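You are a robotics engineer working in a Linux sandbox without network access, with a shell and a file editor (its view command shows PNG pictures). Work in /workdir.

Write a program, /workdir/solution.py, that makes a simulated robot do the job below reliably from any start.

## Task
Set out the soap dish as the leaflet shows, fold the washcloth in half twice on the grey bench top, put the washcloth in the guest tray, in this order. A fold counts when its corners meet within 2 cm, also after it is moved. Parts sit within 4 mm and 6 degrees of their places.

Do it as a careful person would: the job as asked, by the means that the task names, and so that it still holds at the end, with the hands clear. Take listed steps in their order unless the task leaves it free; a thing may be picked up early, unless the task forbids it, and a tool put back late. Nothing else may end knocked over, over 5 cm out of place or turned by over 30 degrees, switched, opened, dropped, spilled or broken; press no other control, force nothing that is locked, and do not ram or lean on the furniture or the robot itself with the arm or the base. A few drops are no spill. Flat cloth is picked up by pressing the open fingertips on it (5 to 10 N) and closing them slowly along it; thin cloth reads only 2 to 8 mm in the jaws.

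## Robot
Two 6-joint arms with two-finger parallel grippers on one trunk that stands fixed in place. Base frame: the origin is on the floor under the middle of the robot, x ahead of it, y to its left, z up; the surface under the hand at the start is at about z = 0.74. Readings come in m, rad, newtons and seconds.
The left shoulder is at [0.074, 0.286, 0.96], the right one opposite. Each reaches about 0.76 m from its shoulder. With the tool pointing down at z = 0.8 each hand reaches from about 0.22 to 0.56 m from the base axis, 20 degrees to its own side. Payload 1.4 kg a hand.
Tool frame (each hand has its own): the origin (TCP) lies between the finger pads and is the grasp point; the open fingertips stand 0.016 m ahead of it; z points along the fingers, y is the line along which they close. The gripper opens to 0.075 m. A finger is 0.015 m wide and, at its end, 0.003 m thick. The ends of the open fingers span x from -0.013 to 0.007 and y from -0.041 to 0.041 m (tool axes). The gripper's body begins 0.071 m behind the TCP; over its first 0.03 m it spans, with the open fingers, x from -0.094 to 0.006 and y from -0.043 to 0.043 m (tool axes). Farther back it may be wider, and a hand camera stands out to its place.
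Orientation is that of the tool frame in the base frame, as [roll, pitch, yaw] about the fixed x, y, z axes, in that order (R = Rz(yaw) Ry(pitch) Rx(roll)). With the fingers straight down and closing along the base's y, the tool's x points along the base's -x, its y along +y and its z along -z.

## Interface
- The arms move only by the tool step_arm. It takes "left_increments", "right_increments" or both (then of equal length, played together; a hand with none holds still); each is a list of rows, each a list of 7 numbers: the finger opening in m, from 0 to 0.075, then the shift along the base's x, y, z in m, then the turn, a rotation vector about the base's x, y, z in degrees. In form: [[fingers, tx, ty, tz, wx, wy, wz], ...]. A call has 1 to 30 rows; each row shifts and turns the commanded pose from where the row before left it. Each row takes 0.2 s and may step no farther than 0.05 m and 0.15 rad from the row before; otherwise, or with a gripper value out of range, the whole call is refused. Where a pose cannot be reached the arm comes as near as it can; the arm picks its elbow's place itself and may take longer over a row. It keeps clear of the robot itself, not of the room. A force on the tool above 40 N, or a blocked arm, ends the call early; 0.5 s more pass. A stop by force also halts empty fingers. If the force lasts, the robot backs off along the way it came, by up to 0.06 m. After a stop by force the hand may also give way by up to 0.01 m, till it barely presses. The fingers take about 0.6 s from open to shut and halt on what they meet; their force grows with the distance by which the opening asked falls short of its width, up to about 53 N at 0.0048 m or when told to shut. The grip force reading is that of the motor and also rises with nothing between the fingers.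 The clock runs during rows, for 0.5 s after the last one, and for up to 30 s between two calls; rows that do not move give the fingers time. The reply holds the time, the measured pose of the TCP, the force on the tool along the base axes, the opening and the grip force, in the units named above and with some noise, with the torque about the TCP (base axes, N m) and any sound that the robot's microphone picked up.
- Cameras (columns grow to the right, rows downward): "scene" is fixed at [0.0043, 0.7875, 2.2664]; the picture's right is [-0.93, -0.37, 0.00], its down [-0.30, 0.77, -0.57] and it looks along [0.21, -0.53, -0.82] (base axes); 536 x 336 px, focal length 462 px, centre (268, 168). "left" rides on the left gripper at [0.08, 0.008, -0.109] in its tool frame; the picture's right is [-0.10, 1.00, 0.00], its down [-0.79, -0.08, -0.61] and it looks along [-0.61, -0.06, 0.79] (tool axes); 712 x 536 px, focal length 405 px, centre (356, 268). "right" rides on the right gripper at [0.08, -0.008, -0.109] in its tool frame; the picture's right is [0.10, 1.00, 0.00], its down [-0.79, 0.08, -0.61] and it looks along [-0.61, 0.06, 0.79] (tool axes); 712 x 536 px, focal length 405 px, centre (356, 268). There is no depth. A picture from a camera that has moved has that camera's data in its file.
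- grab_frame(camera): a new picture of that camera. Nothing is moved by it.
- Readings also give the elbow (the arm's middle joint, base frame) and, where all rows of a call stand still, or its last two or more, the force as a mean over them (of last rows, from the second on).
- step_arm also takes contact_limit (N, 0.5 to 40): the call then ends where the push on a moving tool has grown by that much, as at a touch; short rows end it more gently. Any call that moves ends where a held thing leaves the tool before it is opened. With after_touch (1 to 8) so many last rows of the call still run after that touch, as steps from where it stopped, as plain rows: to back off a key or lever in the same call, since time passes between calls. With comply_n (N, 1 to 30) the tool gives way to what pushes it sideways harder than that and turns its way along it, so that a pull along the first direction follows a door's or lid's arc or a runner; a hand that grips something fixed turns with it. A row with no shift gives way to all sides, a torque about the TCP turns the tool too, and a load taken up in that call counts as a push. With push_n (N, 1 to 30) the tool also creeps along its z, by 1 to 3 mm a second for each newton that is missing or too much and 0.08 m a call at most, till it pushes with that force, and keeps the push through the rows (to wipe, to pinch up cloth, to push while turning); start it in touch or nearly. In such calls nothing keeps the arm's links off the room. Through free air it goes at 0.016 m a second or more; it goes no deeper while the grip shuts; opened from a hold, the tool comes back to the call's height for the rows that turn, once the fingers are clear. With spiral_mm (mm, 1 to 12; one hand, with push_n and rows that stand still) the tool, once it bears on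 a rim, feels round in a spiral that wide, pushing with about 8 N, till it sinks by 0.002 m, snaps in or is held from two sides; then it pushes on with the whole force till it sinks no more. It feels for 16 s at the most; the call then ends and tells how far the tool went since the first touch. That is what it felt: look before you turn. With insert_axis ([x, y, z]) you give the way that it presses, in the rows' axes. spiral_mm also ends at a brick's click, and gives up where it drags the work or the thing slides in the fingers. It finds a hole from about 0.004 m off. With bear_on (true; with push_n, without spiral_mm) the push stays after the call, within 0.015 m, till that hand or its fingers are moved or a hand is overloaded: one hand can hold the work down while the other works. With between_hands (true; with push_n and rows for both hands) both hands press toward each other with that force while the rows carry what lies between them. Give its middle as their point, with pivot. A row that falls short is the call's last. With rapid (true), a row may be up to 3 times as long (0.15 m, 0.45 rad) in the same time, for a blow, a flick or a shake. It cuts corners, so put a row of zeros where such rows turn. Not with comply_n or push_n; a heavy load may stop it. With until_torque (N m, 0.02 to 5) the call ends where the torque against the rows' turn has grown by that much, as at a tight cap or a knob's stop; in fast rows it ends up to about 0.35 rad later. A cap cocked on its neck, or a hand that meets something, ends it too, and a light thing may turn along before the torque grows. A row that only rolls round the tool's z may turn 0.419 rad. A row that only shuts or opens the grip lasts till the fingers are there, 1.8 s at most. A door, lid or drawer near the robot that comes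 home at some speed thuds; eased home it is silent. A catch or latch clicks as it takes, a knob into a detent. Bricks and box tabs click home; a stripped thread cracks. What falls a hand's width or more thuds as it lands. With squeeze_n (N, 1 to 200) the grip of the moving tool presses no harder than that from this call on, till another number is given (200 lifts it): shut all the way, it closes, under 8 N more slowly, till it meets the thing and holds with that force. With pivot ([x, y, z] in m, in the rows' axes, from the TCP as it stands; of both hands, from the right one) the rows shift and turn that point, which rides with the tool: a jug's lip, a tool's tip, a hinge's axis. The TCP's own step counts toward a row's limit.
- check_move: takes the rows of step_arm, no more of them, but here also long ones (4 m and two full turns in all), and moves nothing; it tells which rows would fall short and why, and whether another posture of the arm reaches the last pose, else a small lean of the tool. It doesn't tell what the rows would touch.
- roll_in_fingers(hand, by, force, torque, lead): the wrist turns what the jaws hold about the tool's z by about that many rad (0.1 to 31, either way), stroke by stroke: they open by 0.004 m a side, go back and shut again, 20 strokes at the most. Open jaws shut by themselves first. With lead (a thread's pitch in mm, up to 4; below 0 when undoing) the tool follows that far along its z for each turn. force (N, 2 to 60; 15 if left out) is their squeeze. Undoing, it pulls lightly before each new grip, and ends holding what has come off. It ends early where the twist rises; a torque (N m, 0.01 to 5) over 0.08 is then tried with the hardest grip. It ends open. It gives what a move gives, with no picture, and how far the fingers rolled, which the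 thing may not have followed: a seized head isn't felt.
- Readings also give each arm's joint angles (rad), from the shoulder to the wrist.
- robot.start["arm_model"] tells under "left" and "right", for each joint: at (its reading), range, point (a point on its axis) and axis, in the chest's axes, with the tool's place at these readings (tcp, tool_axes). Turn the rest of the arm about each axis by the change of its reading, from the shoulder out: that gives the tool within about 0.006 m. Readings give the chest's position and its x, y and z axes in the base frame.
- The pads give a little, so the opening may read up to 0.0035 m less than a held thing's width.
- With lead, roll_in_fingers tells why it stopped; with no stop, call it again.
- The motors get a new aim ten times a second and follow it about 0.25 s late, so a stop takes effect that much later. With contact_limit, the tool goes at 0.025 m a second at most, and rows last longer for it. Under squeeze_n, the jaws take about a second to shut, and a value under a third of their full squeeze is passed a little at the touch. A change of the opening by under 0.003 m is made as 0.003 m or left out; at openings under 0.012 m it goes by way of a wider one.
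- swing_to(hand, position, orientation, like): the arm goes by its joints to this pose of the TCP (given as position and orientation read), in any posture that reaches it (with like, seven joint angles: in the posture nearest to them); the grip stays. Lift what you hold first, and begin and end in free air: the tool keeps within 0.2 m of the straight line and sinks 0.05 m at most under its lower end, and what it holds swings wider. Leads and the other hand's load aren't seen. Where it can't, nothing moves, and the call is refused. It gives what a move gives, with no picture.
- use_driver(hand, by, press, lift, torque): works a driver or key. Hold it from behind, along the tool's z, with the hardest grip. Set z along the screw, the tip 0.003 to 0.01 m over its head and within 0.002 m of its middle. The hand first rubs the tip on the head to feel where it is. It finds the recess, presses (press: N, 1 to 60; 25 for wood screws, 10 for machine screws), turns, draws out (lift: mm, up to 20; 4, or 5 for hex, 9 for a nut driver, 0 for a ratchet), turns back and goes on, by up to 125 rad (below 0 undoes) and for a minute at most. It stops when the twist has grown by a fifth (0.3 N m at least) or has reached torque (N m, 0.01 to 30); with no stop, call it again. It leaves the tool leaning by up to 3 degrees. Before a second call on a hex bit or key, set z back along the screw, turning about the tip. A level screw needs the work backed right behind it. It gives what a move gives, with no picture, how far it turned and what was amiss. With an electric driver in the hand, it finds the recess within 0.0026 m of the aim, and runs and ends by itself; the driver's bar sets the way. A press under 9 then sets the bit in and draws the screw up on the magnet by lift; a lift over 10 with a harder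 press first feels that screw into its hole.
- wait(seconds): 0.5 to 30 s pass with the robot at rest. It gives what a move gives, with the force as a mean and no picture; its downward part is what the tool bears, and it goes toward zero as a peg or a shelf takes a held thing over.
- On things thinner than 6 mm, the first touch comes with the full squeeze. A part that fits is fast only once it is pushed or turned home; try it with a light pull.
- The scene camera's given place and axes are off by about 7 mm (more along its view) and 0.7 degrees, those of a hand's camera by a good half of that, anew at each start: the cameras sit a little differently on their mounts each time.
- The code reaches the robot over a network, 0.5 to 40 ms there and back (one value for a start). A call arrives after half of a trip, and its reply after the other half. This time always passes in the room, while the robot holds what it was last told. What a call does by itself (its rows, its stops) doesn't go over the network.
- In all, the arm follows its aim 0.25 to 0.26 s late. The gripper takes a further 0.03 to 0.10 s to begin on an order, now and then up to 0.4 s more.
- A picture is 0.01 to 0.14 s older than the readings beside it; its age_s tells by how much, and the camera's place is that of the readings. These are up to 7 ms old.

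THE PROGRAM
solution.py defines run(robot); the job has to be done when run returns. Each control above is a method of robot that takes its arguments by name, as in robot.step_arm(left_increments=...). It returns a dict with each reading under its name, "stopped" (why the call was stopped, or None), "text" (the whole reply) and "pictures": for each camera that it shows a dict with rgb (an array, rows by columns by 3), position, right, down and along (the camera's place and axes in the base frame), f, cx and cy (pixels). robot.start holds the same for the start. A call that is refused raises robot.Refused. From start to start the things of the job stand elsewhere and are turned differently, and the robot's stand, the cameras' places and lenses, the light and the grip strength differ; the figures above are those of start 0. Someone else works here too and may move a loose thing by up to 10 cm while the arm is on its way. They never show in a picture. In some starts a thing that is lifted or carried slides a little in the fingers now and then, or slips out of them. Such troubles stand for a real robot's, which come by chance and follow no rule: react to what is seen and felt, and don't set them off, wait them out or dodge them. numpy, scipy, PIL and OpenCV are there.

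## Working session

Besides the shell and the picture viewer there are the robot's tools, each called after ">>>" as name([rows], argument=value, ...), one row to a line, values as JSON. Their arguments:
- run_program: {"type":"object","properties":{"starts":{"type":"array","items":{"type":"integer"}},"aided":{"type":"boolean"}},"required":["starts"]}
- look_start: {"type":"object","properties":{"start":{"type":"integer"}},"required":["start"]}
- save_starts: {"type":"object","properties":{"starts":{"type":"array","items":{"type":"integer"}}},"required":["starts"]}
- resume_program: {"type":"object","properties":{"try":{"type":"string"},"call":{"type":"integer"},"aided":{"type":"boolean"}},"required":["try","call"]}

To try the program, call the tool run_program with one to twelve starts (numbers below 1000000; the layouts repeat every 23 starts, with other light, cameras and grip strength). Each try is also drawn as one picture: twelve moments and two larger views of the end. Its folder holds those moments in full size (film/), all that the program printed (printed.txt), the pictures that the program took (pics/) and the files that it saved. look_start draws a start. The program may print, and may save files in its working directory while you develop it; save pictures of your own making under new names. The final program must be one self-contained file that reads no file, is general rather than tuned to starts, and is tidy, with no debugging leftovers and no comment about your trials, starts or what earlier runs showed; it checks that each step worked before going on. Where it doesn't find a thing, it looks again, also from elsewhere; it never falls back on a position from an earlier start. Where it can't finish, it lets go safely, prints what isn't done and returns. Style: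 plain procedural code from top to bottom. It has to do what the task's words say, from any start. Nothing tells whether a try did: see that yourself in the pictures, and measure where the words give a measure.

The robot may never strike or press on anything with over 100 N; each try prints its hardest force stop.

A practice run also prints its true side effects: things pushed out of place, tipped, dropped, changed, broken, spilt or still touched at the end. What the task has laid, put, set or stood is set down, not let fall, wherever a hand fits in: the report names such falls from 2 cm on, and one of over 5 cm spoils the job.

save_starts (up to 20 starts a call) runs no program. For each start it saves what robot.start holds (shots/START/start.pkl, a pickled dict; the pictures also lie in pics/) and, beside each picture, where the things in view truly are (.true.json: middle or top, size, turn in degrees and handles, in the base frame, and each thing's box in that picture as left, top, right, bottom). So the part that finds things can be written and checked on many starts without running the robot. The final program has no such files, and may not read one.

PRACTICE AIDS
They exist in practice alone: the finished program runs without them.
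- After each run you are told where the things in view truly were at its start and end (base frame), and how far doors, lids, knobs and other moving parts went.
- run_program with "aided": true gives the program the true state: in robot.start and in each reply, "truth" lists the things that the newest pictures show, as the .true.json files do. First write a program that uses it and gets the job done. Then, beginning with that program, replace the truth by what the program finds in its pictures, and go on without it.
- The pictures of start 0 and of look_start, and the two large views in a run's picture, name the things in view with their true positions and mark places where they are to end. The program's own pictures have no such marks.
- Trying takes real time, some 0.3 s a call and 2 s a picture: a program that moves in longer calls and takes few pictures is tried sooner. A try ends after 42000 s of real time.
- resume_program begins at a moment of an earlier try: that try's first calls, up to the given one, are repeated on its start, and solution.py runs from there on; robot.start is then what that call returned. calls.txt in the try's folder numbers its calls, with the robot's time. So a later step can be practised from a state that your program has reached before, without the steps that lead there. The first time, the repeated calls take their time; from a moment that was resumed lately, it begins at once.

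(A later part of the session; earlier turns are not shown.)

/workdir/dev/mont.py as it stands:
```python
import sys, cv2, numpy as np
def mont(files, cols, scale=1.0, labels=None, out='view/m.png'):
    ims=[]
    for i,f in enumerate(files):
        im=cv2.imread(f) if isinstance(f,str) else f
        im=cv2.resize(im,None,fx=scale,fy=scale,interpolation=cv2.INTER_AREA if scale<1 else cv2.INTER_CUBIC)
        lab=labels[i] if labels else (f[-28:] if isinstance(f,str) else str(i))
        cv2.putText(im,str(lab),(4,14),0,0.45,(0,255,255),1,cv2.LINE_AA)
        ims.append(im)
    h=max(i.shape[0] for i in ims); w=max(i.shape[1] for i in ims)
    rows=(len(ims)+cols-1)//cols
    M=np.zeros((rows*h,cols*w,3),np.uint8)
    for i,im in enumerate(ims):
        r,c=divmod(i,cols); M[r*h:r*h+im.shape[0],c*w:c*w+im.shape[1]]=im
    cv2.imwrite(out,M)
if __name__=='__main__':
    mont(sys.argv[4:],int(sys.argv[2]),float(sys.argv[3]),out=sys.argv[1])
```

```bash
cd /workdir && cat src/20_see.py
```

```text
# ------------------------------------------------------------------ pictures

# Convex pieces of the finger on the tool's +y side (y from its pad), in the tool frame.
FINGER_CUTS = [(0.016, 0.0065, -0.008, 0.003), (-0.013, 0.006, -0.029, 0.007),
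               (-0.052, 0.006, -0.058, 0.024), (-0.071, 0.004, -0.060, 0.025)]
APEX = np.array([0.0062, 0.0388, 0.0150])   # the corner of an open fingertip that the camera sees on top


def project(view, points):
    local = (points - view["pose"][0]) @ view["pose"][1]
    return local[..., :2] / np.maximum(local[..., 2:], 1e-3) * view["f"] + view["centre"]


def on_plane(view, pixels, z):
    rays = np.c_[(pixels - view["centre"]) / view["f"], np.ones(len(pixels))] @ view["pose"][1].T
    return view["pose"][0] + rays * ((z - view["pose"][0][2]) / np.minimum(rays[:, 2:], -1e-3))


def sample(image, pixels):
    """Interpolated values of an image at pixels given as an array of rows by columns by 2."""
    pixels = pixels.astype(np.float32)
    return cv2.remap(image, pixels[..., 0], pixels[..., 1], cv2.INTER_LINEAR, borderMode=cv2.BORDER_REPLICATE)


def gripper_mask(view, hand, width):
    """Where the hand's own gripper hides the view."""
    mask = np.zeros(view["rgb"].shape[:2], np.uint8)
    pieces = [[(x, y, z) for x in (0.004, -0.06) for y in (-0.062, 0.062) for z in (-0.062, -0.085)]]
    for side in (-1, 1):
        cuts = [[(x, side * (width / 2 + y), z) for x in (near, far) for y in (0, thick)]
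                for z, near, far, thick in FINGER_CUTS]
        pieces += [a + b for a, b in zip(cuts, cuts[1:])]
    for piece in pieces:
        pixels = project(view | {"pose": ARM[hand]["camera"]}, np.array(piece) - TIP)
        cv2.fillConvexPoly(mask, cv2.convexHull(pixels.round().astype(np.int32)), 1)
    return cv2.dilate(mask, np.ones((9, 9), np.uint8)) > 0


def make_view(picture, camera):
    rgb = np.asarray(picture["rgb"])
    view = {"camera": camera, "rgb": rgb, "f": picture["f"], "centre": np.array([picture["cx"], picture["cy"]]) - 0.5,
            "log": np.log(cv2.GaussianBlur(rgb.astype(np.float32), (0, 0), 0.8) + 6)}
    if camera in HANDS:
        view.update(q=ARM[camera]["q"], width=ARM[camera]["width"])
        return refresh(view)
    return view | {"pose": camera_pose(picture), "blind": np.zeros(rgb.shape[:2], bool)}


def refresh(view):
    """Works out a hand camera's place with the present calibration."""
    hand = view["camera"]
    view["hand"] = tip_pose(hand, view["q"])
    view["pose"] = compose(view["hand"], ARM[hand]["camera"])
    view["blind"] = gripper_mask(view, hand, view["width"])
    return view


def look(camera):
    return make_view(ROBOT["link"].grab_frame(camera=camera)["pictures"][camera], camera)


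def shade(view, weights):
    return view["log"] @ np.array(weights, np.float32)


def fingertip_pixel(view, guess):
    """The top of the dark fingertip near this pixel, if it stands out from what is behind it."""
    left, top = int(guess[0]) - 40, int(guess[1]) - 40
    patch = cv2.GaussianBlur(view["rgb"].max(2).astype(np.float32), (0, 0), 0.7)[top:top + 100, left:left + 80]
    patch = cv2.resize(patch, None, fx=4, fy=4)
    dark, light = np.percentile(patch[-60:], 15), np.median(patch[:200])
    mask = cv2.morphologyEx((patch < dark + 0.45 * (light - dark)).astype(np.uint8), cv2.MORPH_OPEN, np.ones((9, 9)))
    labels = cv2.connectedComponents(mask)[1]
    if light < 1.6 * dark + 5 or not labels[-1].any():
        return None
    rows, columns = np.nonzero(labels == np.bincount(labels[-1][labels[-1] > 0]).argmax())
    cap = columns[rows < rows.min() + 10]
    if rows.min() < 8 or np.ptp(cap) > 50:
        return None
    return np.array([left + (cap.mean() + 0.5) / 4 - 0.5, top + rows.min() / 4 - 0.5])


def calibrate_camera(hand, views):
    """Finds how the camera sits on the gripper from where it sees the open fingertips."""
    mount, corners = ARM[hand]["camera"], APEX * [[1, -1, 1], [1, 1, 1]] - TIP
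    typical = {"rgb": np.median([view["rgb"] for view in views], axis=0)}
    seen = []
    for guess in project(views[0] | {"pose": mount}, corners):
        found = [p for p in (fingertip_pixel(view, guess) for view in views + [typical]) if p is not None]
        if not found:
            return False
        seen.append(np.median(found, axis=0))

    def moved(x):
        return mount[0] + x[:3], mount[1] @ yaw_matrix(x[3])

    change = least_squares(lambda x: (project(views[0] | {"pose": moved(x)}, corners) - seen).ravel(),
                           np.zeros(4), x_scale=0.01).x
    if np.linalg.norm(change[:3]) > 0.02 or abs(change[3]) > 2 * DEG:
        return False
    ARM[hand]["camera"] = moved(change)
    return True


# ------------------------------------------------------------------ shapes of the things

# Weights of log red, green and blue that are high on a material.
WOODY, BRIGHT, WHITE = (1, 0, -1), (1 / 3, 1 / 3, 1 / 3), (0, 0.3, 0.7)
BROWN, PINK, GREEN = (1, -0.7, -0.45), (1, -2, 1), (-1, 1.5, -0.5)
TRAY_FLOOR, DECK, POCKET_Y, WELL_Y, WELL = 0.005, 0.013, 0.100, -0.039, 0.194
X, Y, Z = np.eye(3)


def edge_points(a, b, faces, weights, radius=0.0, crease=False):
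    """Points along an edge between two faces. A crease shows from every side, others only as an outline."""
    a, b = np.array(a, float), np.array(b, float)
    count = max(2, round(np.linalg.norm(b - a) / 0.004))
    return [(a + (b - a) * (i + 0.5) / count - radius * (faces[0] + faces[1]), unit(b - a), *faces,
             weights, radius, crease) for i in range(count)]


def ring_points(half, y, z, level, facing, weights, radius=0.0, trim=0.0, crease=False):
    """The four edges of a level rectangle; facing is 1 for a block and -1 for a hole."""
    points = []
    for s in (-1, 1):
        points += edge_points((s * half[0], y - half[1] + trim, z), (s * half[0], y + half[1] - trim, z),
                              (level, facing * s * X), weights, radius, crease)
        points += edge_points((trim - half[0], y + s * half[1], z), (half[0] - trim, y + s * half[1], z),
                              (level, facing * s * Y), weights, radius, crease)
    return points


def block_points(size, weights, radius, corner):
    half = np.array(size[:2]) / 2
    points = ring_points(half, 0, size[2], Z, 1, weights, radius, corner)
    points += ring_points(half, 0, 0, -Z, 1, weights, radius, corner)
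    for sx, sy in ((1, 1), (1, -1), (-1, 1), (-1, -1)):
        x, y = sx * half[0], sy * half[1]
        points += edge_points((x, y, radius), (x, y, size[2] - radius), (sx * X, sy * Y), weights, corner)
    return points


def shape(size, boxes, points, tone, period):
    names = ("point", "along", "face", "other face", "weights", "radius", "crease")
    return {"size": np.array(size), "boxes": np.array(boxes, float), "tone": tone, "period": period,
            **{name: np.array(values) for name, values in zip(names, zip(*points))}}


def tray_shape(w=0.103, n=0.142, h=0.026, wall=0.006, pocket=(0.0485, 0.030)):
    front = WELL_Y + WELL / 2
    boxes = [[(-w, -n, 0), (wall - w, n, h)], [(w - wall, -n, 0), (w, n, h)], [(-w, -n, 0), (w, wall - n, h)],
             [(-w, -n, 0), (w, n, TRAY_FLOOR)], [(-w, front, 0), (w, POCKET_Y - pocket[1], DECK)],
             [(-w, POCKET_Y + pocket[1], 0), (w, n, DECK)], [(-w, front, 0), (-pocket[0], n, DECK)],
             [(pocket[0], front, 0), (w, n, DECK)]]
    points = ring_points((w, n), 0, 0, -Z, 1, WOODY) + ring_points(pocket, POCKET_Y, DECK, Z, -1, BRIGHT, crease=True)
    for s in (-1, 1):
        points += edge_points((s * w, -n, h), (s * w, n, h), (Z, s * X), WOODY)
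        points += edge_points((s * (w - wall), wall - n, h), (s * (w - wall), n, h), (Z, -s * X), BRIGHT, crease=True)
    points += edge_points((-w, -n, h), (w, -n, h), (Z, -Y), WOODY)
    points += edge_points((wall - w, n, DECK), (w - wall, n, DECK), (Z, Y), WOODY)
    points += edge_points((wall - w, wall - n, h), (w - wall, wall - n, h), (Z, Y), BRIGHT, crease=True)
    points += edge_points((wall - w, front, DECK), (w - wall, front, DECK), (Z, -Y), BRIGHT, crease=True)
    return shape((2 * w, 2 * n, h), boxes, points, (WOODY, 0.35), 2 * np.pi)


def dish_shape(n=0.0475, w=0.029, h=0.018, wall=0.003, radius=0.0015, corner=0.005):
    boxes = [[(-n, -w, 0), (n, w, wall)], [(-n, -w, 0), (wall - n, w, h)], [(n - wall, -w, 0), (n, w, h)],
             [(-n, -w, 0), (n, wall - w, h)], [(-n, w - wall, 0), (n, w, h)]]
    points = block_points((2 * n, 2 * w, h), WHITE, radius, corner)
    points += ring_points((n - wall, w - wall), 0, h, Z, -1, WHITE, radius, wall)
    return shape((2 * n, 2 * w, h), boxes, points, None, np.pi)


def rest_shape(n=0.042, w=0.0235, h=0.022, runner=0.007, step=0.014, slat=0.009, pitch=0.0188, radius=0.0012):
    boxes, points = [], []
    for s in (-1, 1):
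        y = s * (w - runner / 2)
        boxes.append([(-n, y - runner / 2, 0), (n, y + runner / 2, step)])
        points += [(p[0] + y * Y, *p[1:]) for p in block_points((2 * n, runner, step), BROWN, radius, radius)]
    for x in pitch * np.arange(-2, 3):
        boxes.append([(x - slat / 2, -w, step), (x + slat / 2, w, h)])
        points += [(p[0] + (x, 0, step), *p[1:]) for p in block_points((slat, 2 * w, h - step), BROWN, radius, radius)]
    return shape((2 * n, 2 * w, h), boxes, points, ((1, -0.7, -0.3), 0.2), np.pi)


def soap_shape(n=0.037, w=0.021, h=0.026, radius=0.0065):
    return shape((2 * n, 2 * w, h), [[(-n, -w, 0), (n, w, h)]], block_points((2 * n, 2 * w, h), PINK, radius, radius),
                 (PINK, 0.2), np.pi)


SHAPES = {"tray": tray_shape(), "dish": dish_shape(), "rest": rest_shape(), "soap": soap_shape()}
PARTS = ("dish", "rest", "soap")


# ------------------------------------------------------------------ measuring a thing by its edges

def rays_hit(boxes, eye, points, near, far):
    """Whether the lines of sight through the points meet a box between two multiples of their length."""
    rays = points - eye + 1e-9
    a, b = (boxes[:, None, 0] - eye) / rays, (boxes[:, None, 1] - eye) / rays
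    enter, leave = np.minimum(a, b).max(2), np.maximum(a, b).min(2)
    return ((enter < leave) & (leave > near) & (enter < far)).any(0)


def visible_edges(view, name, pose, others):
    """The points of a thing's edges that this view shows, with their outward normals and colour weights."""
    form = SHAPES[name]
    eye = pose[1].T @ (view["pose"][0] - pose[0])
    sight = unit(form["point"] - eye)
    normal = unit(np.cross(form["along"], sight))
    outline = (sight * form["face"]).sum(1) * (sight * form["other face"]).sum(1) < 0
    outwards = np.where(form["crease"][:, None], form["other face"], form["face"] + form["other face"])
    normal *= np.sign((normal * outwards).sum(1))[:, None]
    points = form["point"] + normal * form["radius"][:, None]
    beside = points + normal * (0.0004 + 0.45 * form["radius"][:, None])
    if name == "dish":
        hidden = rays_hit(form["boxes"], eye, beside, 0, 1.02)
    else:
        hidden = rays_hit(form["boxes"], eye, beside + normal * 0.001, 0, 9) | rays_hit(form["boxes"], eye, beside, 0, 9)
    covered = rays_hit(form["boxes"], eye, points + 0.0004 * Z, 0, 0.995)
    shown = np.where(form["crease"], ~covered, outline & ~hidden)
    points, normal = pose[0] + points[shown] @ pose[1].T, normal[shown] @ pose[1].T
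    pixels = project(view, points)
    height, width = view["blind"].shape
    free = (pixels > 4).all(1) & (pixels < [width - 5, height - 5]).all(1)
    free &= (points - view["pose"][0]) @ view["pose"][1][:, 2] > 0.03
    free[free] &= ~view["blind"][pixels[free, 1].astype(int), pixels[free, 0].astype(int)]
    for other, (position, axes) in others.items():
        box = np.array([[-0.5, -0.5, 0], [0.5, 0.5, 1]]) * SHAPES[other]["size"] + [[-0.002], [0.002]]
        free &= ~rays_hit(box[None], axes.T @ (view["pose"][0] - position), (points - position) @ axes, 0, 1)
    return points[free], normal[free], form["weights"][shown][free]


def edge_profiles(view, name, pose, others, reach):
    """For each visible edge point: how sharply the thing's colour ends along its normal, in steps of half
    a pixel, and how many pixels the point moves that way when the thing shifts or turns."""
    points, normals, weights = visible_edges(view, name, pose, others)
    if len(points) < 15:
        return None
    pixels = project(view, points)
    across = (project(view, points + 1e-4 * normals) - pixels) / 1e-4
    levers, directions = (points - pose[0]) @ pose[1], normals @ pose[1]
    slopes = np.c_[directions, np.cross(levers, directions)] * np.linalg.norm(across, axis=1)[:, None]
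    steps = np.arange(-reach - 1.5, reach + 1.6, 0.5)
    line = pixels[:, None] + unit(across)[:, None] * steps[:, None]
    along = unit(across)[:, None, ::-1] * [1, -1]
    colours = np.mean([sample(view["log"], line + along * shift) for shift in (-2.4, -1.2, 0, 1.2, 2.4)], axis=0)
    profile = (colours * weights[:, None]).sum(2)
    fall = np.pad(profile[:, :-4] - profile[:, 4:], ((0, 0), (2, 2)))
    fall[sample(view["blind"].astype(np.float32), line) > 0] = 0
    return steps, fall, slopes


def edge_offsets(steps, fall, reach):
    """How far from each point the picture's edge lies, in pixels; NaN where none shows."""
    best = np.clip((fall * np.exp(-0.5 * (steps / reach) ** 2)).argmax(1), 3, len(steps) - 4)
    before, peak, after = (fall[np.arange(len(best)), best + i] for i in (-1, 0, 1))
    offsets = steps[best] + 0.25 * np.clip((before - after) / np.minimum(before - 2 * peak + after, -1e-6), -1, 1)
    return np.where((peak > 0.06) & (before > 0) & (after > 0) & (peak >= np.maximum(before, after)), offsets, np.nan)


def best_shift(view, name, pose, spread, search, others):
    """Tries all small shifts and level turns of a thing, and gives the pose at which most edges meet."""
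    sight = (pose[0] - view["pose"][0]) @ pose[1]
    edges = edge_profiles(view, name, pose, others, 1.5 * search * view["f"] / np.linalg.norm(sight) + 8)
    if not edges:
        return pose
    steps, fall, slopes = edges
    shifts = np.linspace(-search, search, 17)
    x, y, depth, yaw = (a.ravel() for a in np.meshgrid(shifts, shifts, np.linspace(-2, 2, 5) * spread[2],
                                                       np.linspace(-5, 5, 9) * DEG))
    moves = np.c_[np.c_[x, y, 0 * x] + np.outer(depth, sight / max(abs(sight[2]), 0.6 * np.linalg.norm(sight))),
                  np.outer(yaw, Z)]
    index = np.clip(np.round((moves @ slopes.T - steps[0]) * 2).astype(int), 0, len(steps) - 1)
    best = moves[np.tanh(fall / 0.2)[np.arange(len(fall)), index].sum(1).argmax()]
    return compose(pose, (best[:3], turn(best[3:])))


def fit(view, name, pose, spread, search=0.006, others=None):
    """Lays a thing's edges on those of the picture, starting from a pose that is known to about spread
    (shift and turn in its own axes). Gives the pose, the share of edge points that fit and their normal
    equations, or None if too little of it shows."""
    prior, others, reach = pose, others or {}, 3.5
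    if name == "tray":
        reach = max(reach, search * view["f"] / np.linalg.norm(pose[0] - view["pose"][0]))
    else:
        pose = best_shift(view, name, pose, spread, search, others)
    for reach in [max(2.5, reach * 0.7 ** i) for i in range(3 + int(np.log(reach / 2.5) / 0.357))]:
        edges = edge_profiles(view, name, pose, others, reach)
        if not edges:
            return None
        offsets = edge_offsets(*edges[:2], reach)
        found = ~np.isnan(offsets)
        offsets, slopes = offsets[found], edges[2][found]
        away = np.r_[pose[1].T @ (pose[0] - prior[0]), turn_of(prior[1].T @ pose[1])]
        step = np.zeros(6)
        for width in np.array([1.0, 0.5, 0.3, 0.25, 0.25]) * reach:
            weight = 1 / (1 + ((offsets - slopes @ step) / width) ** 2) ** 2 / max(1.0, reach / 4) ** 2
            normal = slopes.T @ (slopes * weight[:, None])
            step = np.linalg.solve(normal + np.diag(spread ** -2.0), slopes.T @ (weight * offsets) - away / spread ** 2)
        pose = compose(pose, (step[:3], turn(step[3:])))
    rest = offsets - slopes @ step
    near = abs(rest) < np.maximum(1.0, 0.0005 * np.linalg.norm(slopes[:, :3], axis=1))
    return {"pose": pose, "share": near.sum() / len(found), "count": len(found),
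            "normal": normal, "pull": slopes.T @ (weight * rest)}


# ------------------------------------------------------------------ searching the bench

CELL = 0.002


def grid_over(low, high, cell=CELL):
    return np.stack(np.meshgrid(*(np.arange(a, b, cell) for a, b in zip(low, high)), indexing="ij"), -1)


GRID = grid_over((0.12, -0.70), (0.86, 0.56))


def bench_margin(points):
    """How far these points lie inside the bench top's front and left edges."""
    return np.minimum(points[..., 0] - BENCH.get("front", 0.0), BENCH.get("left", 1.0) - points[..., 1])


def from_above(view, image, z, grid=GRID):
    """An image redrawn on a grid at the level z, and how well the view shows each cell."""
    points = np.dstack([grid, np.full(grid.shape[:2], z)])
    pixels = project(view, points)
    clear = np.pad(~view["blind"][2:-2, 2:-2], 2).astype(np.float32)
    rays = points - view["pose"][0]
    steep = -rays[..., 2] / np.linalg.norm(rays, axis=2)
    shown = (sample(clear, pixels) > 0.99) & (rays @ view["pose"][1][:, 2] > 0.03) & (steep > 0.3)
    return sample(image, pixels), (shown * steep ** 2).astype(np.float32)


def colourful(view):
    """How far each pixel's colour is from the bench top's grey."""
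    tint = cv2.blur(view["log"] - view["log"].mean(2, keepdims=True), (3, 3))
    some = tint[::4, ::4][~view["blind"][::4, ::4]]
    return np.linalg.norm(tint - np.median(some[np.linalg.norm(some, axis=1) <= np.percentile(np.linalg.norm(some, axis=1), 40)], axis=0), axis=2)


def evidence(views, name, level, grid):
    """For each cell, between -1 and 1: whether it looks like this thing, standing at that level."""
    form, total, weight = SHAPES[name], 0.0, 0.15
    for view in views:
        if form["tone"]:
            weights, threshold = form["tone"]
            tone, shown = from_above(view, shade(view, weights), level + form["size"][2] * 0.6, grid)
            vote = np.clip((tone - threshold) / (0.4 * threshold), -1, 1)
            if name == "rest":
                light, _ = from_above(view, shade(view, BRIGHT), level + form["size"][2] * 0.6, grid)
                usual = np.percentile(light[shown > 0], 70) if shown.any() else 0.0
                vote = np.minimum(vote, np.clip((usual - 0.35 - light) / 0.15, -1, 1))
        else:
            light, shown = from_above(view, shade(view, WHITE), level + form["size"][2], grid)
            ridge = cv2.morphologyEx(light, cv2.MORPH_TOPHAT, np.ones((6, 6), np.uint8))
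            vote = cv2.dilate(np.clip(ridge / 0.07 - 1, -1, 1), np.ones((3, 3), np.uint8))
            vote[from_above(view, colourful(view), level + form["size"][2], grid)[0] > 0.15] = -1
        total, weight = total + vote * shown, weight + shown
    return (total / weight).astype(np.float32)


def template(name, yaw):
    size = SHAPES[name]["size"]
    half = int((np.hypot(size[0], size[1]) / 2 + 0.03) / CELL)
    cells = np.stack(np.meshgrid(*[np.arange(-half, half + 1) * CELL] * 2, indexing="ij"), -1)
    outside = (abs(cells @ yaw_matrix(yaw)[:2, :2]) - size[:2] / 2).max(2)
    if name == "dish":
        on, off = abs(outside + 0.0015) < 0.002, (abs(outside + 0.0015) > 0.009) & (outside < 0.018)
    else:
        on, off = outside < 0, (outside > 0.006) & (outside < 0.022)
    return (on / on.sum() - off / off.sum()).astype(np.float32) / 2


def candidates(views, name, count, middle=(0.47, -0.05), radius=0.5, level=BENCH_Z):
    """The likeliest poses of a thing within radius of middle, best first."""
    span = radius + SHAPES[name]["size"][:2].max()
    grid = grid_over(np.maximum(np.array(middle[:2]) - span, GRID[0, 0]),
                     np.minimum(np.array(middle[:2]) + span, GRID[-1, -1]))
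    votes = evidence(views, name, level, grid)
    yaws = np.arange(0, np.pi, 6 * DEG)
    scores = np.array([cv2.filter2D(votes, -1, template(name, yaw), borderType=cv2.BORDER_CONSTANT) for yaw in yaws])
    allowed = (np.linalg.norm(grid - middle[:2], axis=2) < radius) & (bench_margin(grid) > 0)
    best, poses = np.where(allowed, scores.max(0), -1), []
    while len(poses) < count and best.max() > 0.12:
        i, j = np.unravel_index(best.argmax(), best.shape)
        poses.append(flat_pose(*grid[i, j], level, yaws[scores[:, i, j].argmax()]))
        dbg("candidate", name, best[i, j], ps(poses[-1])) if radius > 0.2 else 0
        best[np.linalg.norm(grid - grid[i, j], axis=2) < 0.04] = -1
    return poses


# ------------------------------------------------------------------ calibration

def is_calibrated(hand):
    return sum(sight["hand"] == hand for sight in SIGHTS) >= 4


def note_sight(view, name, found):
    """Keeps a measurement of a thing that lies on the bench; it is one landmark until it is moved."""
    fresh = {"place": np.r_[found["pose"][0][:2], yaw_of(found["pose"][1])]}
    sight = {"hand": view["camera"], "q": view["q"], "mark": MARKS.setdefault(name, fresh),
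             "normal": found["normal"], "pull": found["pull"], "seen": compose(inverse(view["pose"]), found["pose"]),
             "depth": 0.002 if name == "tray" else 0.008}
    SIGHTS.append(sight)
    calibrate()
    if sight["misfit"] > 40:
        dbg("new mark", name, sight["misfit"], fresh["place"], MARKS[name]["place"])
        sight["mark"] = MARKS[name] = fresh
        calibrate()


def levelled(pose, z):
    return flat_pose(pose[0][0], pose[0][1], z, yaw_of(pose[1]))


def calibrate():
    """Fits the errors of both arms, and the places of the landmarks, to all sights."""
    marks = list({id(sight["mark"]): sight["mark"] for sight in SIGHTS}.values())
    column = {id(mark): 2 * len(ERROR_SPREAD) + 3 * i for i, mark in enumerate(marks)}
    play = np.array([0.1, 0.1, 0.1, 0.25, 0.25, 0.25]) * DEG
    for lenience in (100.0, 10.0, 3.0, 1.0, 1.0):
        stiffness = np.r_[np.tile(ERROR_SPREAD ** -2.0, 2), np.ones(3 * len(marks))]
        normal = np.diag(stiffness)
        pull = -stiffness * np.r_[ARM["left"]["error"], ARM["right"]["error"], np.zeros(3 * len(marks))]
        for sight in SIGHTS:
            hand, place = sight["hand"], sight["mark"]["place"]
            tips, twists = tip_pose(hand, sight["q"], True)
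            position, axes = compose(compose(tips, ARM[hand]["camera"]), sight["seen"])
            gap = np.r_[axes.T @ (np.r_[place[:2], BENCH_Z] - position), turn_of(axes.T @ yaw_matrix(place[2]))]
            carried = np.r_[axes.T @ (twists[:3] + np.cross(twists[3:].T, position - tips[0]).T), axes.T @ twists[3:]]
            slopes = np.zeros((6, len(pull)))
            first = HANDS.index(hand) * len(ERROR_SPREAD)
            slopes[:, first:first + len(ERROR_SPREAD)] = -carried
            first = column[id(sight["mark"])]
            slopes[:3, first:first + 2], slopes[3:, first + 2] = axes.T[:, :2], axes[2]
            depth = np.r_[sight["seen"][0] @ sight["seen"][1], 0, 0, 0] * sight["depth"]
            noise = ((carried[:, :6] * play ** 2) @ carried[:, :6].T + np.outer(depth, depth)
                     + np.diag([0.0007 ** 2] * 3 + [(0.2 * DEG) ** 2] * 3))
            soften = np.linalg.inv(np.eye(6) + sight["normal"] @ noise)
            weight = soften @ sight["normal"]
            force = soften @ sight["pull"] - weight @ gap
            sight["misfit"] = force @ np.linalg.solve(weight + np.eye(6), force)
            trust = 1 / (1 + sight["misfit"] / (12 * lenience))
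            normal += trust * slopes.T @ weight @ slopes
            pull += trust * slopes.T @ force
        step = np.linalg.solve(normal, pull)
        for hand, change in zip(HANDS, step[:2 * len(ERROR_SPREAD)].reshape(2, -1)):
            ARM[hand]["error"] = ARM[hand]["error"] + change
        for mark in marks:
            mark["place"] = mark["place"] + step[column[id(mark)]:][:3]
    for name, mark in MARKS.items():
        THINGS[name] = flat_pose(*mark["place"][:2], BENCH_Z, mark["place"][2])
```

```bash
cd /workdir && cat src/30_survey.py src/40_parts.py
```

```text
# ------------------------------------------------------------------ looking round

def bearing(hand, point):
    away = point - ARM[hand]["point"][0]
    return np.arctan2(away[1], away[0])


def view_pose(hand, target, distance, axes, above):
    """The pose from which the camera sees the target at this angle above its axis."""
    place, camera_axes = ARM[hand]["camera"]
    return target - axes @ (distance * camera_axes @ [0, -np.sin(above), np.cos(above)] + place), axes


def go_look(hand, target, distance, swing=0.0, lean=-15 * DEG, side=0.0, above=6 * DEG, floor=0.85):
    """Takes a picture of the target from the free pose in reach that is most like the one asked."""
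    park(OTHER[hand])
    costs, poses = [], []
    for farther in (0, -0.03, 0.04, 0.08, 0.13, 0.2, 0.3):
        for share in (1, 0.75, 0.5, 0.25, 0):
            for more in np.arange(-20, 56, 5) * DEG:
                axes = tool_axes(bearing(hand, target) + swing * share, lean + more, side * share)
                pose = view_pose(hand, target, distance + farther, axes, above)
                if pose[0][2] >= floor and 0.16 < pose[0][0] < 0.57 and -27 * DEG < lean + more < 35 * DEG:
                    costs.append((farther / 0.06) ** 2 + ((1 - share) / 0.4) ** 2 + (more / (15 * DEG)) ** 2)
                    poses.append(pose)
    if not poses:
        return None
    costs = np.where(joints_for(hand, poses)[1] > 0.03, costs, np.inf)
    if np.isinf(costs.min()):
        return None
    travel(hand, poses[costs.argmin()], 0.86)
    return still_look(hand)


def still_look(hand):
    """A picture from the hand's camera once the arm has come to rest."""
    for _ in range(3):
        before = hand_pose(hand)
        set_grip(hand, ARM[hand]["grip"], 1)
        if miss(hand, before) < 0.0005:
            break
    return look(hand)


def nearest_hand(point):
    return min(HANDS, key=lambda hand: np.linalg.norm((point - ARM[hand]["point"][0])[:2]))


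def turned_like(pose, model):
    """The pose or its half turn, whichever is more like the model."""
    return pose if pose[1][:, 0] @ model[1][:, 0] > 0 else compose(pose, flat_pose(0, 0, 0, np.pi))


def measure(view, name, guess, radius=0.05):
    """Measures a thing that stands upright within radius of the guess; None if it doesn't show there."""
    if view is None:
        return None
    sure = is_calibrated(view["camera"])
    spread = np.r_[0.01, 0.01, 0.004, DEG, DEG, 5 * DEG] * (1 if sure else [2, 2, 4, 4, 4, 1])
    starts = [guess] + [turned_like(pose, guess) for pose in candidates([view], name, 2, guess[0], radius, guess[0][2])]
    if name == "tray" and name not in THINGS:
        starts += [compose(pose, flat_pose(0, 0, 0, np.pi)) for pose in starts]
    search = 0.02 if name == "tray" and not sure else 0.007
    others = {other: pose for other, pose in THINGS.items() if other not in (name, "tray")
              and np.linalg.norm(pose[0] - guess[0]) > 0.04}
    fits = [fit(view, name, start, spread, search, others) for start in starts]
    fits = [f for f in fits if f and f["count"] > (150 if name == "tray" else 30)]
    best = max(fits, key=lambda f: f["share"], default=None)
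    dbg("measure", name, view["camera"], np.round([f["share"] for f in fits], 2), best and (best["count"], ps(best["pose"])))
    return best if best and best["share"] > 0.5 else None


def sight(hand, name, guess, distance, *angles, **options):
    """Goes to look at a thing on the bench, and notes it if it is there."""
    view = go_look(hand, guess[0] + 0.01 * UP, distance, *angles, **options)
    found = measure(view, name, guess, 0.07)
    if found:
        note_sight(view, name, found)
    return found and view


def overview(hand, shift=0.0):
    """Pictures of this hand's half of the work place."""
    side = 1 if hand == "left" else -1
    views = [go_look(hand, np.array([x, side * y, BENCH_Z]), distance, swing * side + shift, lean, above=14 * DEG, floor=0.89)
             for x, y, distance, swing, lean in ((0.27, 0.15, 0.33, -0.3, -0.4), (0.50, 0.26, 0.43, 0.0, 0.0),
                                                 (0.55, 0.0, 0.45, 0.2, 0.1))]
    return [view for view in views if view]


def confirm(name, guess):
    """Whether the thing stands at the guess, in two pictures from different sides."""
    hand = "right" if name == "tray" else nearest_hand(guess[0])
    distance, floor = (0.32, 0.85) if name == "tray" else (0.23, 0.82)
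    known = THINGS.pop(name, None), MARKS.pop(name, None), len(SIGHTS)
    if known[1] and apart(known[0], guess) < 0.01:
        THINGS[name], MARKS[name] = known[:2]
    if sight(hand, name, guess, distance, -20 * DEG, floor=floor):
        mark = MARKS[name]
        for swing in (40 * DEG, -55 * DEG):
            if sight(hand, name, THINGS[name], distance, swing, floor=floor) and MARKS[name] is mark:
                return True
    del SIGHTS[known[2]:]
    THINGS.pop(name, None)
    MARKS.pop(name, None)
    return False


def find(name, views=()):
    """Looks for a thing on the bench: where it was, in these views, then in new ones from elsewhere."""
    if name in THINGS and confirm(name, levelled(THINGS[name], BENCH_Z)):
        return True
    for shift in (None, 0.0, 0.6, -0.6):
        if shift is not None:
            views = overview("left", shift) + overview("right", shift) + [look("scene")]
        for guess in candidates(views, name, 4) if views else []:
            if confirm(name, guess):
                return True
    return False


def bench_edge(views, axis, inner, outer, across):
    """The first long straight edge of the grey top on the way from inner to outer along this axis."""
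    along = np.arange(inner, outer, np.sign(outer - inner) * CELL)
    grid = np.stack(np.meshgrid(along, np.arange(*across, CELL), indexing="ij"), -1)[..., ::1 - 2 * axis]
    total, weight = 0.0, 15.0
    for view in views:
        light, shown = from_above(view, view["log"], BENCH_Z, grid)
        grey = from_above(view, colourful(view), BENCH_Z, grid)[0] < 0.12
        shown = (shown[4:] > 0) & (shown[:-4] > 0) & grey[:-4]
        step = np.clip((light[4:] - light[:-4]) / 0.2, -1, 1) * shown[..., None]
        total, weight = total + abs(step.sum(1)).max(1), weight + shown.sum(1)
    score = ndimage.gaussian_filter1d(total / weight, 1.5)
    peaks = (score == ndimage.maximum_filter1d(score, 15)) & (score > 0.65 * score.max())
    dbg("edge", axis, along[2:-2][peaks], score[peaks], score[:max(1, peaks.argmax() - 8)].max())
    return along[2 + peaks.argmax()]


def map_bench(views):
    """Notes the bench top's edges, and the cells on which something coloured lies."""
    total, weight = 0.0, 0.01
    for view in views:
        colour, shown = from_above(refresh(view), colourful(view), BENCH_Z + 0.005)
        total, weight = total + shown * (colour > 0.15), weight + shown
    BENCH["taken"] = total / weight > 0.6
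    BENCH["front"] = bench_edge(views, 0, 0.38, 0.12, (-0.45, 0.2))
    BENCH["left"] = bench_edge(views, 1, 0.15, 0.55, (BENCH["front"] + 0.02, 0.75))


def survey():
    """Calibrates the cameras and arms on the tray and the parts, and finds the bench top's edges."""
    views = {hand: overview(hand) for hand in HANDS}
    park("right")
    scene = look("scene")
    for hand in HANDS:
        calibrate_camera(hand, views[hand])
    if not find("tray", [refresh(view) for view in views["left"] + views["right"]] + [scene]):
        return False
    for hand, stands in (("right", ((0.30, 45, 10, 12), (0.26, 0, 10, -15), (0.28, -50, 0, 0), (0.33, -40, -25, 12))),
                         ("left", ((0.42, 0, -20, 0), (0.36, 25, -10, 12), (0.34, -35, -10, -12), (0.28, -10, 0, 0)))):
        for distance, *angles in stands:
            view = sight(hand, "tray", THINGS["tray"], distance, *np.array(angles) * DEG, floor=0.88 if hand == "left" else 0.85)
            views[hand] += [view] if view else []
    for hand in HANDS:
        calibrate_camera(hand, views[hand])
    calibrate()
    views = views["left"] + views["right"]
    map_bench(views)
    for name in PARTS:
        if not find(name, [refresh(view) for view in views] + [scene]):
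            return False
    for hand in HANDS:
        for name in PARTS:
            if hand != nearest_hand(THINGS[name][0]):
                sight(hand, name, THINGS[name], 0.25, floor=0.85)
    map_bench(views)
    return True


# ------------------------------------------------------------------ choosing how to take a part

LEANS = np.arange(-20, 36, 5) * DEG
GRIP_HEIGHT = {"dish": 0.007, "rest": 0.011, "soap": 0.009}   # of the fingertips above a part's foot
SEAT = {"dish": TRAY_FLOOR, "rest": TRAY_FLOOR + 0.003, "soap": TRAY_FLOOR + 0.025}   # its foot in the tray
RIM = {"dish": DECK, "rest": TRAY_FLOOR + 0.018, "soap": TRAY_FLOOR + 0.025}          # what it has to clear


def grip_on(name, lean, flip=0.0, side=0.0):
    """The fingertips' pose in a part's own frame."""
    return (GRIP_HEIGHT[name] + 0.007 * abs(np.sin(lean))) * UP, tool_axes(flip, lean, side)


def grip_costs(hand, name, poses, sides=(0,)):
    """For each pose of a part and each lean: the cost of the best grip in reach, and its flip and side tilt."""
    choices = np.array([(flip, side * DEG) for flip in (0, np.pi) for side in sides])
    grips = [grip_on(name, lean, *choice) for lean in LEANS for choice in choices]
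    tips = [compose(pose, grip) for pose in poses for grip in grips]
    room = np.minimum(joints_for(hand, tips)[1], joints_for(hand, [raised(tip, 0.035) for tip in tips])[1])
    room = room.reshape(len(poses), len(LEANS), len(choices))
    costs = (abs(choices[:, 1]) / (2 * DEG) + ((LEANS[:, None] - 5 * DEG) / (22 * DEG)) ** 2
             + np.where(room > 0.015, 0.1 / (abs(room) + 0.05), np.inf))
    return costs.min(2), choices[costs.argmin(2)]


def clearance(without):
    """For each cell of the grid, how far it is to the bench's edges and to all things but this one."""
    free = ~BENCH["taken"] & (bench_margin(GRID) > -0.015)
    for name, (position, axes) in THINGS.items():
        if name != without:
            free &= (abs((GRID - position[:2]) @ axes[:2, :2]) > SHAPES[name]["size"][:2] / 2).any(2)
    return ndimage.distance_transform_edt(free) * CELL


def seat_of(name, tray):
    return compose(tray, flat_pose(0, POCKET_Y, SEAT[name], 0))


def plan_carry(name):
    """The hand and lean for a part, and the free spot to take it to first if it can't go to the tray at once."""
    sides = (0, -3, 3, -6, 6)
    take = {hand: grip_costs(hand, name, [THINGS[name]], sides)[0][0] for hand in HANDS}
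    put = grip_costs("right", name, [seat_of(name, THINGS["tray"])], sides + (-9, 9))[0][0]
    plans = [((take["right"] + put).min(), "right", LEANS[(take["right"] + put).argmin()], None)]
    free = clearance(name)[::10, ::10]
    cells = GRID[::10, ::10]
    near = (free > 0.055) & (cells[..., 0] < 0.58) & (cells[..., 1] > THINGS["tray"][0][1])
    near &= np.linalg.norm(cells - ARM["right"]["point"][0][:2], axis=2) < 0.62
    spots = [flat_pose(*cell, BENCH_Z, yaw) for cell in cells[near] for yaw in np.arange(0, np.pi, 15 * DEG)]
    if spots and plans[0][0] > 5:
        there = {hand: grip_costs(hand, name, spots)[0] for hand in HANDS}
        onwards = (there["right"] + put).min(1) + np.repeat(0.1 / np.minimum(free[near], 0.08), 12)
        for hand in HANDS:
            costs = take[hand] + there[hand] + onwards[:, None]
            spot, lean = np.unravel_index(costs.argmin(), costs.shape)
            plans.append((costs.min() + 2, hand, LEANS[lean], spots[spot]))
    cost, *plan = min(plans, key=lambda plan: plan[0])
    dbg("plan", name, [(round(float(p[0]), 1), p[1], round(p[2] / DEG), p[3] and ps(p[3])) for p in plans])
    return plan if np.isfinite(cost) else None


# ------------------------------------------------------------------ moving a part

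def part_opening(name):
    return min(OPEN, SHAPES[name]["size"][1] + 0.02)


def holds(hand, name):
    return abs(ARM[hand]["width"] - SHAPES[name]["size"][1] + 0.001) < 0.006


def take_part(hand, name, lean, side_tilts=(0, -3, 3, -6, 6)):
    """Grips a part and lifts it a little. Gives its pose in the hand, or None."""
    pose = THINGS[name]
    flip, side = grip_costs(hand, name, [pose], side_tilts)[1][0, abs(LEANS - lean).argmin()]
    grip = grip_on(name, lean, flip, side)
    park(OTHER[hand])
    ARM[hand]["grip"] = part_opening(name)
    travel(hand, raised(compose(pose, grip), 0.045), 0.85)
    for height in (0.022, 0.0):
        found = measure(still_look(hand), name, pose, 0.02)
        if not found or apart(found["pose"], pose) > 0.025:
            return back_off(hand)
        pose = levelled(found["pose"], found["pose"][0][2])
        dbg("take", name, ps(pose), "hand", ps(hand_pose(hand)))
        move({hand: raised(compose(pose, grip), height)}, 0.008, 0.0015)
    MARKS.pop(name, None)
    dbg("grip at", (hand_pose(hand)[0] - compose(pose, grip)[0]) * 1000, miss(hand, compose(pose, grip)))
    set_grip(hand, 0.0, 8, squeeze_n=25)
    dbg("width", ARM[hand]["width"])
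    if not holds(hand, name):
        return let_go(hand, name)
    held = compose(inverse(hand_pose(hand)), pose)
    move({hand: raised(hand_pose(hand), 0.03)}, 0.01)
    upright = inverse(grip_on(name, lean, flip))
    return part_in_hand(still_look(hand), name, (held[0] * [1, 0, 1], upright[1])) or let_go(hand, name)


def part_in_hand(view, name, held):
    """Measures anew how a part lies in the hand; None if it is gone."""
    spread = np.r_[0.005, 0.003, 0.003, 1.5 * DEG, 5 * DEG, 2 * DEG]
    if not holds(view["camera"], name):
        return None
    starts = [compose(view["hand"], held)]
    for shift, pitch in ((0, 0), (-0.01, 0), (0.01, 0), (0, -0.2), (0, 0.2)):
        starts.append(compose(starts[0], (shift * X, turn(pitch * Y))))
        found = fit(view, name, starts[-1], spread, 0.005)
        dbg("held", name, found and (round(float(found["share"]), 2), found["count"], compose(inverse(starts[0]), found["pose"])[0] * 1000, turn_of(starts[0][1].T @ found["pose"][1]) / DEG))
        if found and found["share"] > 0.5:
            return compose(inverse(view["hand"]), found["pose"])
    return held


def back_off(hand, height=0.05):
    move({hand: tip_pose(hand, lifted_joints(hand, hand_pose(hand), hand_pose(hand)[0][2] + height))}, 0.012)


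def let_go(hand, name):
    """Opens the fingers just enough, and draws them up."""
    set_grip(hand, min(OPEN, SHAPES[name]["size"][1] + 0.012), 4)
    back_off(hand)


def hand_for(hand, goal, held):
    """The fingertips' pose that puts the held part at the goal, tipped sideways if it is out of reach otherwise."""
    for side in (0, -2, 2, -4, 4, -6, 6, -9, 9):
        tipped = goal[0] + 0.029 * abs(side) * DEG * UP, goal[1] @ turn(side * DEG * X)
        pose = compose(tipped, inverse(held))
        if in_reach(hand, [pose, raised(pose, 0.02)], 0.005):
            return pose
    return None


def carry(hand, name, held, goal, height):
    """Takes the held part to this height over the goal, turned the way that is in reach. Gives that goal."""
    goals = [goal, compose(goal, flat_pose(0, 0, 0, np.pi))]
    goal = max(goals, key=lambda pose: joints_for(hand, [compose(pose, inverse(held))])[1][0]
               + (hand_for(hand, pose, held) is not None) + (abs(wrap(yaw_of(compose(pose, inverse(held))[1]) + np.pi - bearing(hand, pose[0]))) < 2.1))
    pose = hand_for(hand, goal, held) or compose(goal, inverse(held))
    travel(hand, raised(pose, height), 0.825)
    return goal


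def set_on_bench(hand, name, held, spot):
    spot = carry(hand, name, held, spot, 0.02)
    held = part_in_hand(still_look(hand), name, held)
    if held:
        move({hand: raised(compose(spot, inverse(held)), -0.004)}, 0.005, touching=True)
        THINGS[name] = spot
    let_go(hand, name)
    return bool(held)


def draw_nearer(name):
    """Slides a part that is out of reach towards the nearest arm, with the shut fingertips on its top."""
    hand, (position, axes) = nearest_hand(THINGS[name][0]), THINGS[name]
    yaw, size = bearing(hand, position), SHAPES[name]["size"]
    spot = position - axes[:, 0] * 0.4 * size[0] * (axes[:, 0] @ heading(yaw)) * 0.8
    spot[2] += 0.003 if name == "dish" else size[2]
    lean = next((lean for lean in np.arange(20, 50, 3) * DEG
                 if in_reach(hand, [(spot + 0.03 * UP, tool_axes(yaw, lean))], 0.05)), 50 * DEG)
    park(OTHER[hand])
    pose = spot + 0.007 * np.sin(lean) * UP, tool_axes(yaw, lean)
    ARM[hand]["grip"] = OPEN
    travel(hand, raised(pose, 0.045), 0.85)
    found = measure(still_look(hand), name, THINGS[name], 0.02)
    if not found:
        return back_off(hand)
    pose = pose[0] + found["pose"][0] - position, pose[1]
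    set_grip(hand, 0.0, 4, squeeze_n=25)
    move({hand: raised(pose, 0.01)}, 0.01, 0.002)
    move({hand: raised(pose, -0.008)}, 0.005, touching=True)
    free = clearance(name)

    def room(way):
        i, j = ((position - 0.06 * heading(way))[:2] - GRID[0, 0]) // CELL
        return min(free[int(i), int(j)], 0.05) - 0.02 * abs(way - yaw)

    way = max(yaw + np.arange(-50, 51, 10) * DEG, key=room)
    dbg("draw", name, hand, lean / DEG, (way - yaw) / DEG, ps(hand_pose(hand)), pose[0])
    move({hand: (pose[0] - 0.06 * heading(way) - 0.008 * UP, pose[1])}, 0.005, touching=True)
    dbg("drawn", ps(hand_pose(hand)))
    back_off(hand)
    set_grip(hand, OPEN, 3)
    MARKS.pop(name, None)
    THINGS[name] = position - 0.05 * heading(way), axes


def placed_parts(name, tray):
    """Where the parts that come before this one sit."""
    return {part: seat_of(part, tray) for part in PARTS[:PARTS.index(name)]}


def tray_in_view(view, guess, others, spread=1.0):
    found = fit(view, "tray", guess, spread * np.r_[0.003, 0.003, 0.002, 0.5 * DEG, 0.5 * DEG, 0.7 * DEG], 0.005 * spread, others)
    dbg("tray in view", found and (round(float(found["share"]), 2), found["count"], compose(inverse(guess), found["pose"])[0] * 1000, turn_of(guess[1].T @ found["pose"][1]) / DEG))
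    return found["pose"] if found and found["share"] > 0.45 and found["count"] > 40 else None


def set_in_tray(hand, name, held):
    """Lines the held part up with its seat in pictures that show both, then lowers it and lets go."""
    tray = THINGS["tray"]
    lift = RIM[name] - SEAT[name]
    flip = compose(inverse(seat_of(name, tray)), carry(hand, name, held, seat_of(name, tray), lift + 0.035))
    for attempt, height in enumerate((0.012, 0.004, 0.004, 0.004, 0.004, 0.004)):
        view = still_look(hand)
        held = part_in_hand(view, name, held)
        if not held:
            return let_go(hand, name)
        part = compose(view["hand"], held)
        seen = tray_in_view(view, tray, {name: part} | placed_parts(name, tray), 2.0 if attempt == 0 else 0.5)
        if not seen and attempt == 0:
            back_off(hand)
            if not find("tray"):
                return None
            return set_in_tray(hand, name, held)
        tray = seen or tray
        goal = compose(seat_of(name, tray), flip)
        off = compose(inverse(goal), part)
        dbg("off", off[0] * 1000, turn_of(off[1]) / DEG)
        pose = hand_for(hand, goal, held) or compose(goal, inverse(held))
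        if attempt > 1 and np.linalg.norm(np.r_[off[0][:2], 0.04 * yaw_of(off[1])]) < (0.001 if name == "dish" else 0.0018):
            break
        move({hand: raised(pose, lift + height)}, 0.008, 0.001)
    move({hand: raised(pose, -0.002)}, 0.003, touching=True)
    off = compose(inverse(goal), compose(hand_pose(hand), held))
    dbg("lowered", off[0] * 1000, turn_of(off[1]) / DEG)
    view = still_look(hand)
    let_go(hand, name)
    THINGS[name] = goal
    return True


def is_seated(name):
    """Looks whether a part sits in its place, and notes where it is if it shows there."""
    tray = THINGS["tray"]
    view = go_look("right", seat_of(name, tray)[0], 0.24, lean=-20 * DEG, floor=0.83)
    tray = view and tray_in_view(view, tray, {name: seat_of(name, tray)} | placed_parts(name, tray), 2.0)
    if not tray:
        return False
    goal = seat_of(name, tray)
    found = fit(view, name, goal, np.r_[0.004, 0.004, 0.004, 4 * DEG, 4 * DEG, 4 * DEG], 0.007)
    off = compose(inverse(goal), found["pose"])
    dbg("seated", name, found["share"], found["count"], off[0] * 1000, turn_of(off[1]) / DEG)
    return True


def set_out(name):
    """Brings a part to its place in the tray, by way of a nearer spot if need be."""
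    for _ in range(7):
        plan = plan_carry(name)
        if plan:
            hand, lean, spot = plan
            held = take_part(hand, name, lean)
            if held and spot and set_on_bench(hand, name, held, spot):
                continue
            if held and not spot and set_in_tray(hand, name, held) and is_seated(name):
                return True
        else:
            draw_nearer(name)
        if not find(name):
            break
    return False
```

```bash
cd /workdir && cat dev/hooks.py dev/e3.py dev/lib.py dev/pick.py dev/build.py
```

```text
# ---------------- dev hooks (never in the final file)
import pickle, os, time, json, traceback
np.set_printoptions(precision=4, suppress=True, linewidth=220)
_LOG = open('dbg.txt', 'w')
_T0 = time.process_time()
def dbg(*a):
    n = ROBOT['link'].n if ROBOT else 0
    print(f'[{n}]', *[(f'{x:.4f}' if isinstance(x, (float, np.floating)) else x) for x in a], file=_LOG, flush=True)
def ps(p): return f'({p[0][0]:.4f} {p[0][1]:.4f} {p[0][2]:.4f} | {yaw_of(p[1])/DEG:.1f})'
class Proxy:
    def __init__(s, robot, n=0):
        s.r = robot; s.start = robot.start; s.Refused = robot.Refused; s.n = n; s.truth = {}; s.note(robot.start)
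    def note(s, r):
        for t in r.get('truth') or []:
            s.truth[t['name'] + ('' if 'centre' in t else ' top')] = t
    def __getattr__(s, name):
        f = getattr(s.r, name)
        def g(**k):
            r = f(**k); s.n += 1; s.note(r)
            if r.get('stopped') or 'out of reach' in r.get('text', ''):
                dbg('STOP', r.get('stopped'), r['text'][:260].replace('\n', ' '))
            for line in r.get('text', '').split('\n'):
                if 'heard' in line.lower() or 'sound' in line.lower() or 'thud' in line.lower(): dbg('SOUND', line[:200])
            return r
        return g
_NAMES = {'tray': 'guest tray', 'dish': 'soap dish', 'rest': 'slatted soap rest', 'soap': 'soap bar'}
def true_pose(n):
    t = ROBOT['link'].truth.get(_NAMES[n])
    return t and flat_pose(*t['centre'][:2], t['foot_top_z'][0], t['yaw'] * DEG)
def true_cloth():
    t = ROBOT['link'].truth.get('washcloth')
    return t and np.array(t['own_corners'])
_VIEWS = []
_look = look
def look(camera):
    v = _look(camera); L = ROBOT['link']
    _VIEWS.append({'n': L.n, 'camera': camera, 'q': v.get('q'), 'width': v.get('width'), 'f': v['f'], 'centre': v['centre'], 'pose': v['pose'],
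                   'truth': dict(L.truth), 'error': {h: ARM[h]['error'] for h in HANDS}, 'mount': {h: ARM[h]['camera'] for h in HANDS},
                   'qs': {h: ARM[h]['q'] for h in HANDS}, 'widths': {h: ARM[h]['width'] for h in HANDS},
                   'things': dict(THINGS), 'bench': dict(BENCH)})
    v['n'] = L.n
    pickle.dump((ARM, _VIEWS), open('views.pkl', 'wb'))
    return v
def checkpoint(name):
    L = ROBOT['link']
    set_grip('left', ARM['left']['grip'], 1)
    pickle.dump((ARM, THINGS, MARKS, SIGHTS, BENCH, L.n, L.truth), open(f'state_{name}.pkl', 'wb'))
    dbg('CHECKPOINT', name, 'call', L.n, 'cpu', time.process_time() - _T0)
def restore(robot, path):
    a, t, m, s, b, n, truth = pickle.load(open(path, 'rb'))
    ARM.update(a); THINGS.update(t); MARKS.update(m); SIGHTS.extend(s); BENCH.update(b)
    ROBOT['link'] = Proxy(robot, n); ROBOT['link'].truth = truth | ROBOT['link'].truth
    take_reading(robot.start)
_run = globals().get('run')
def run(robot):
    _run(Proxy(robot))
def parts_report():
    t=true_pose('tray')
    for n in PARTS:
        p=ROBOT['link'].truth.get(_NAMES[n])
        if p and t:
            o=compose(inverse(seat_of(n,t)),true_pose(n)); print(n,(o[0]*1000).round(0),round(wrap(yaw_of(o[1]),np.pi)/DEG),p['tilt'],end='; ')
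    print()
def run(robot):
    set_up(Proxy(robot))
    assert survey()
    checkpoint('survey')
    for name in PARTS:
        print(name,set_out(name),end=' ')
        checkpoint(name)
    parts_report()
    park('right'); look('scene')
    checkpoint('parts')
import glob,pickle,sys,json,os
for _f in sorted(glob.glob('/workdir/src/*.py')): exec(compile(open(_f).read(),_f,'exec'))
np.set_printoptions(precision=4,suppress=True,linewidth=200)
from mont import mont
class Fake:
    def __init__(s,st): s.start=st
def shot(s): return pickle.load(open(f'/workdir/shots/{s}/start.pkl','rb'))
NAMES={'tray':'guest tray','dish':'soap dish','rest':'slatted soap rest','soap':'soap bar'}
def truth_poses(things):
    o={}
    for n,m in NAMES.items():
        for t in things:
            if t['name']==m and 'centre' in t: o[n]=flat_pose(*t['centre'][:2],t['foot_top_z'][0],t['yaw']*DEG)
    return o
def layout(s):
    T=json.load(open(f'/workdir/shots/{s%23}/pics/000_scene.true.json'))['things'];return truth_poses(T),T
def overlay(view,items,im=None,zoom=1):
    im=cv2.resize(view['rgb'][...,::-1],None,fx=zoom,fy=zoom,interpolation=cv2.INTER_CUBIC) if im is None else im
    for name,pose,col in items:
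        P,_,_=visible_edges(view,name,pose,{})
        for u in (project(view,P)+0.5)*zoom-0.5: cv2.circle(im,(int(round(u[0])),int(round(u[1]))),0 if zoom<2 else 1,col,-1)
    return im
def dbg(*a): print(*[(f'{x:.4f}' if isinstance(x,(float,np.floating)) else x) for x in a])
def checkpoint(n): pass
def ps(p): return f'({p[0][0]:.4f} {p[0][1]:.4f} {p[0][2]:.4f} | {yaw_of(p[1])/DEG:.1f})'
def load_run(run,fresh=True):
    d=f'/workdir/runs/{run}'
    arm,vs=pickle.load(open(d+'/views.pkl','rb'))
    ARM.clear();ARM.update(arm);THINGS.clear();MARKS.clear();SIGHTS.clear()
    files=[f for f in sorted(glob.glob(d+'/pics/*.png')) if not os.path.basename(f).startswith('000')]
    out=[]
    for v,f in zip(vs,files):
        assert f.endswith(v['camera']+'.png'),(f,v['camera'])
        rgb=cv2.imread(f)[...,::-1].copy()
        w=dict(v,rgb=rgb,file=f,log=np.log(cv2.GaussianBlur(rgb.astype(np.float32),(0,0),0.8)+6))
        w['true']=truth_poses(list(v['truth'].values()))
        if v['camera'] in HANDS:
            h=v['camera']; ARM[h]['error']=v['error'][h]; ARM[h]['camera']=v['mount'][h]; refresh(w)
        else: w['blind']=np.zeros(rgb.shape[:2],bool)
        out.append(w)
    return out
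def use(v):
    for h in HANDS: ARM[h]['error']=v['error'][h]; ARM[h]['camera']=v['mount'][h]; ARM[h]['q']=v['qs'][h]; ARM[h]['width']=v['widths'][h]
    BENCH.update(v.get('bench',{}))
from lib import *
# usage: pick.py cols scale run:n run:n ...   (n = call number, nearest at or before)
ims=[];lab=[]
for a in sys.argv[3:]:
    run,n=a.split(':'); d=f'/workdir/runs/{run}'
    vs=pickle.load(open(d+'/views.pkl','rb'))[1]
    files=[f for f in sorted(glob.glob(d+'/pics/*.png')) if not os.path.basename(f).startswith('000')]
    for m in n.split(','):
        i=max(i for i,v in enumerate(vs) if v['n']<=int(m))
        ims.append(np.clip(cv2.imread(files[i])*1.2,0,255).astype(np.uint8));lab.append(f"{run} {vs[i]['n']} {vs[i]['camera']}")
mont(ims,int(sys.argv[1]),float(sys.argv[2]),lab,'/workdir/view/m.png')
import sys,glob,re
# usage: build.py            -> final solution.py ;  build.py hook.py -> dev solution.py
src=''.join(open(f).read() for f in sorted(glob.glob('/workdir/src/*.py')))
if len(sys.argv)>1:
    src+='\n\n'+open('/workdir/dev/hooks.py').read()+''.join('\n'+open(f).read() for f in sys.argv[1:] if f!='-')
else:
    src=''.join(l for l in src.splitlines(True) if not re.match(r'\s*(dbg|checkpoint)\(',l))
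compile(src,'solution.py','exec')
open('/workdir/solution.py','w').write(src)
```

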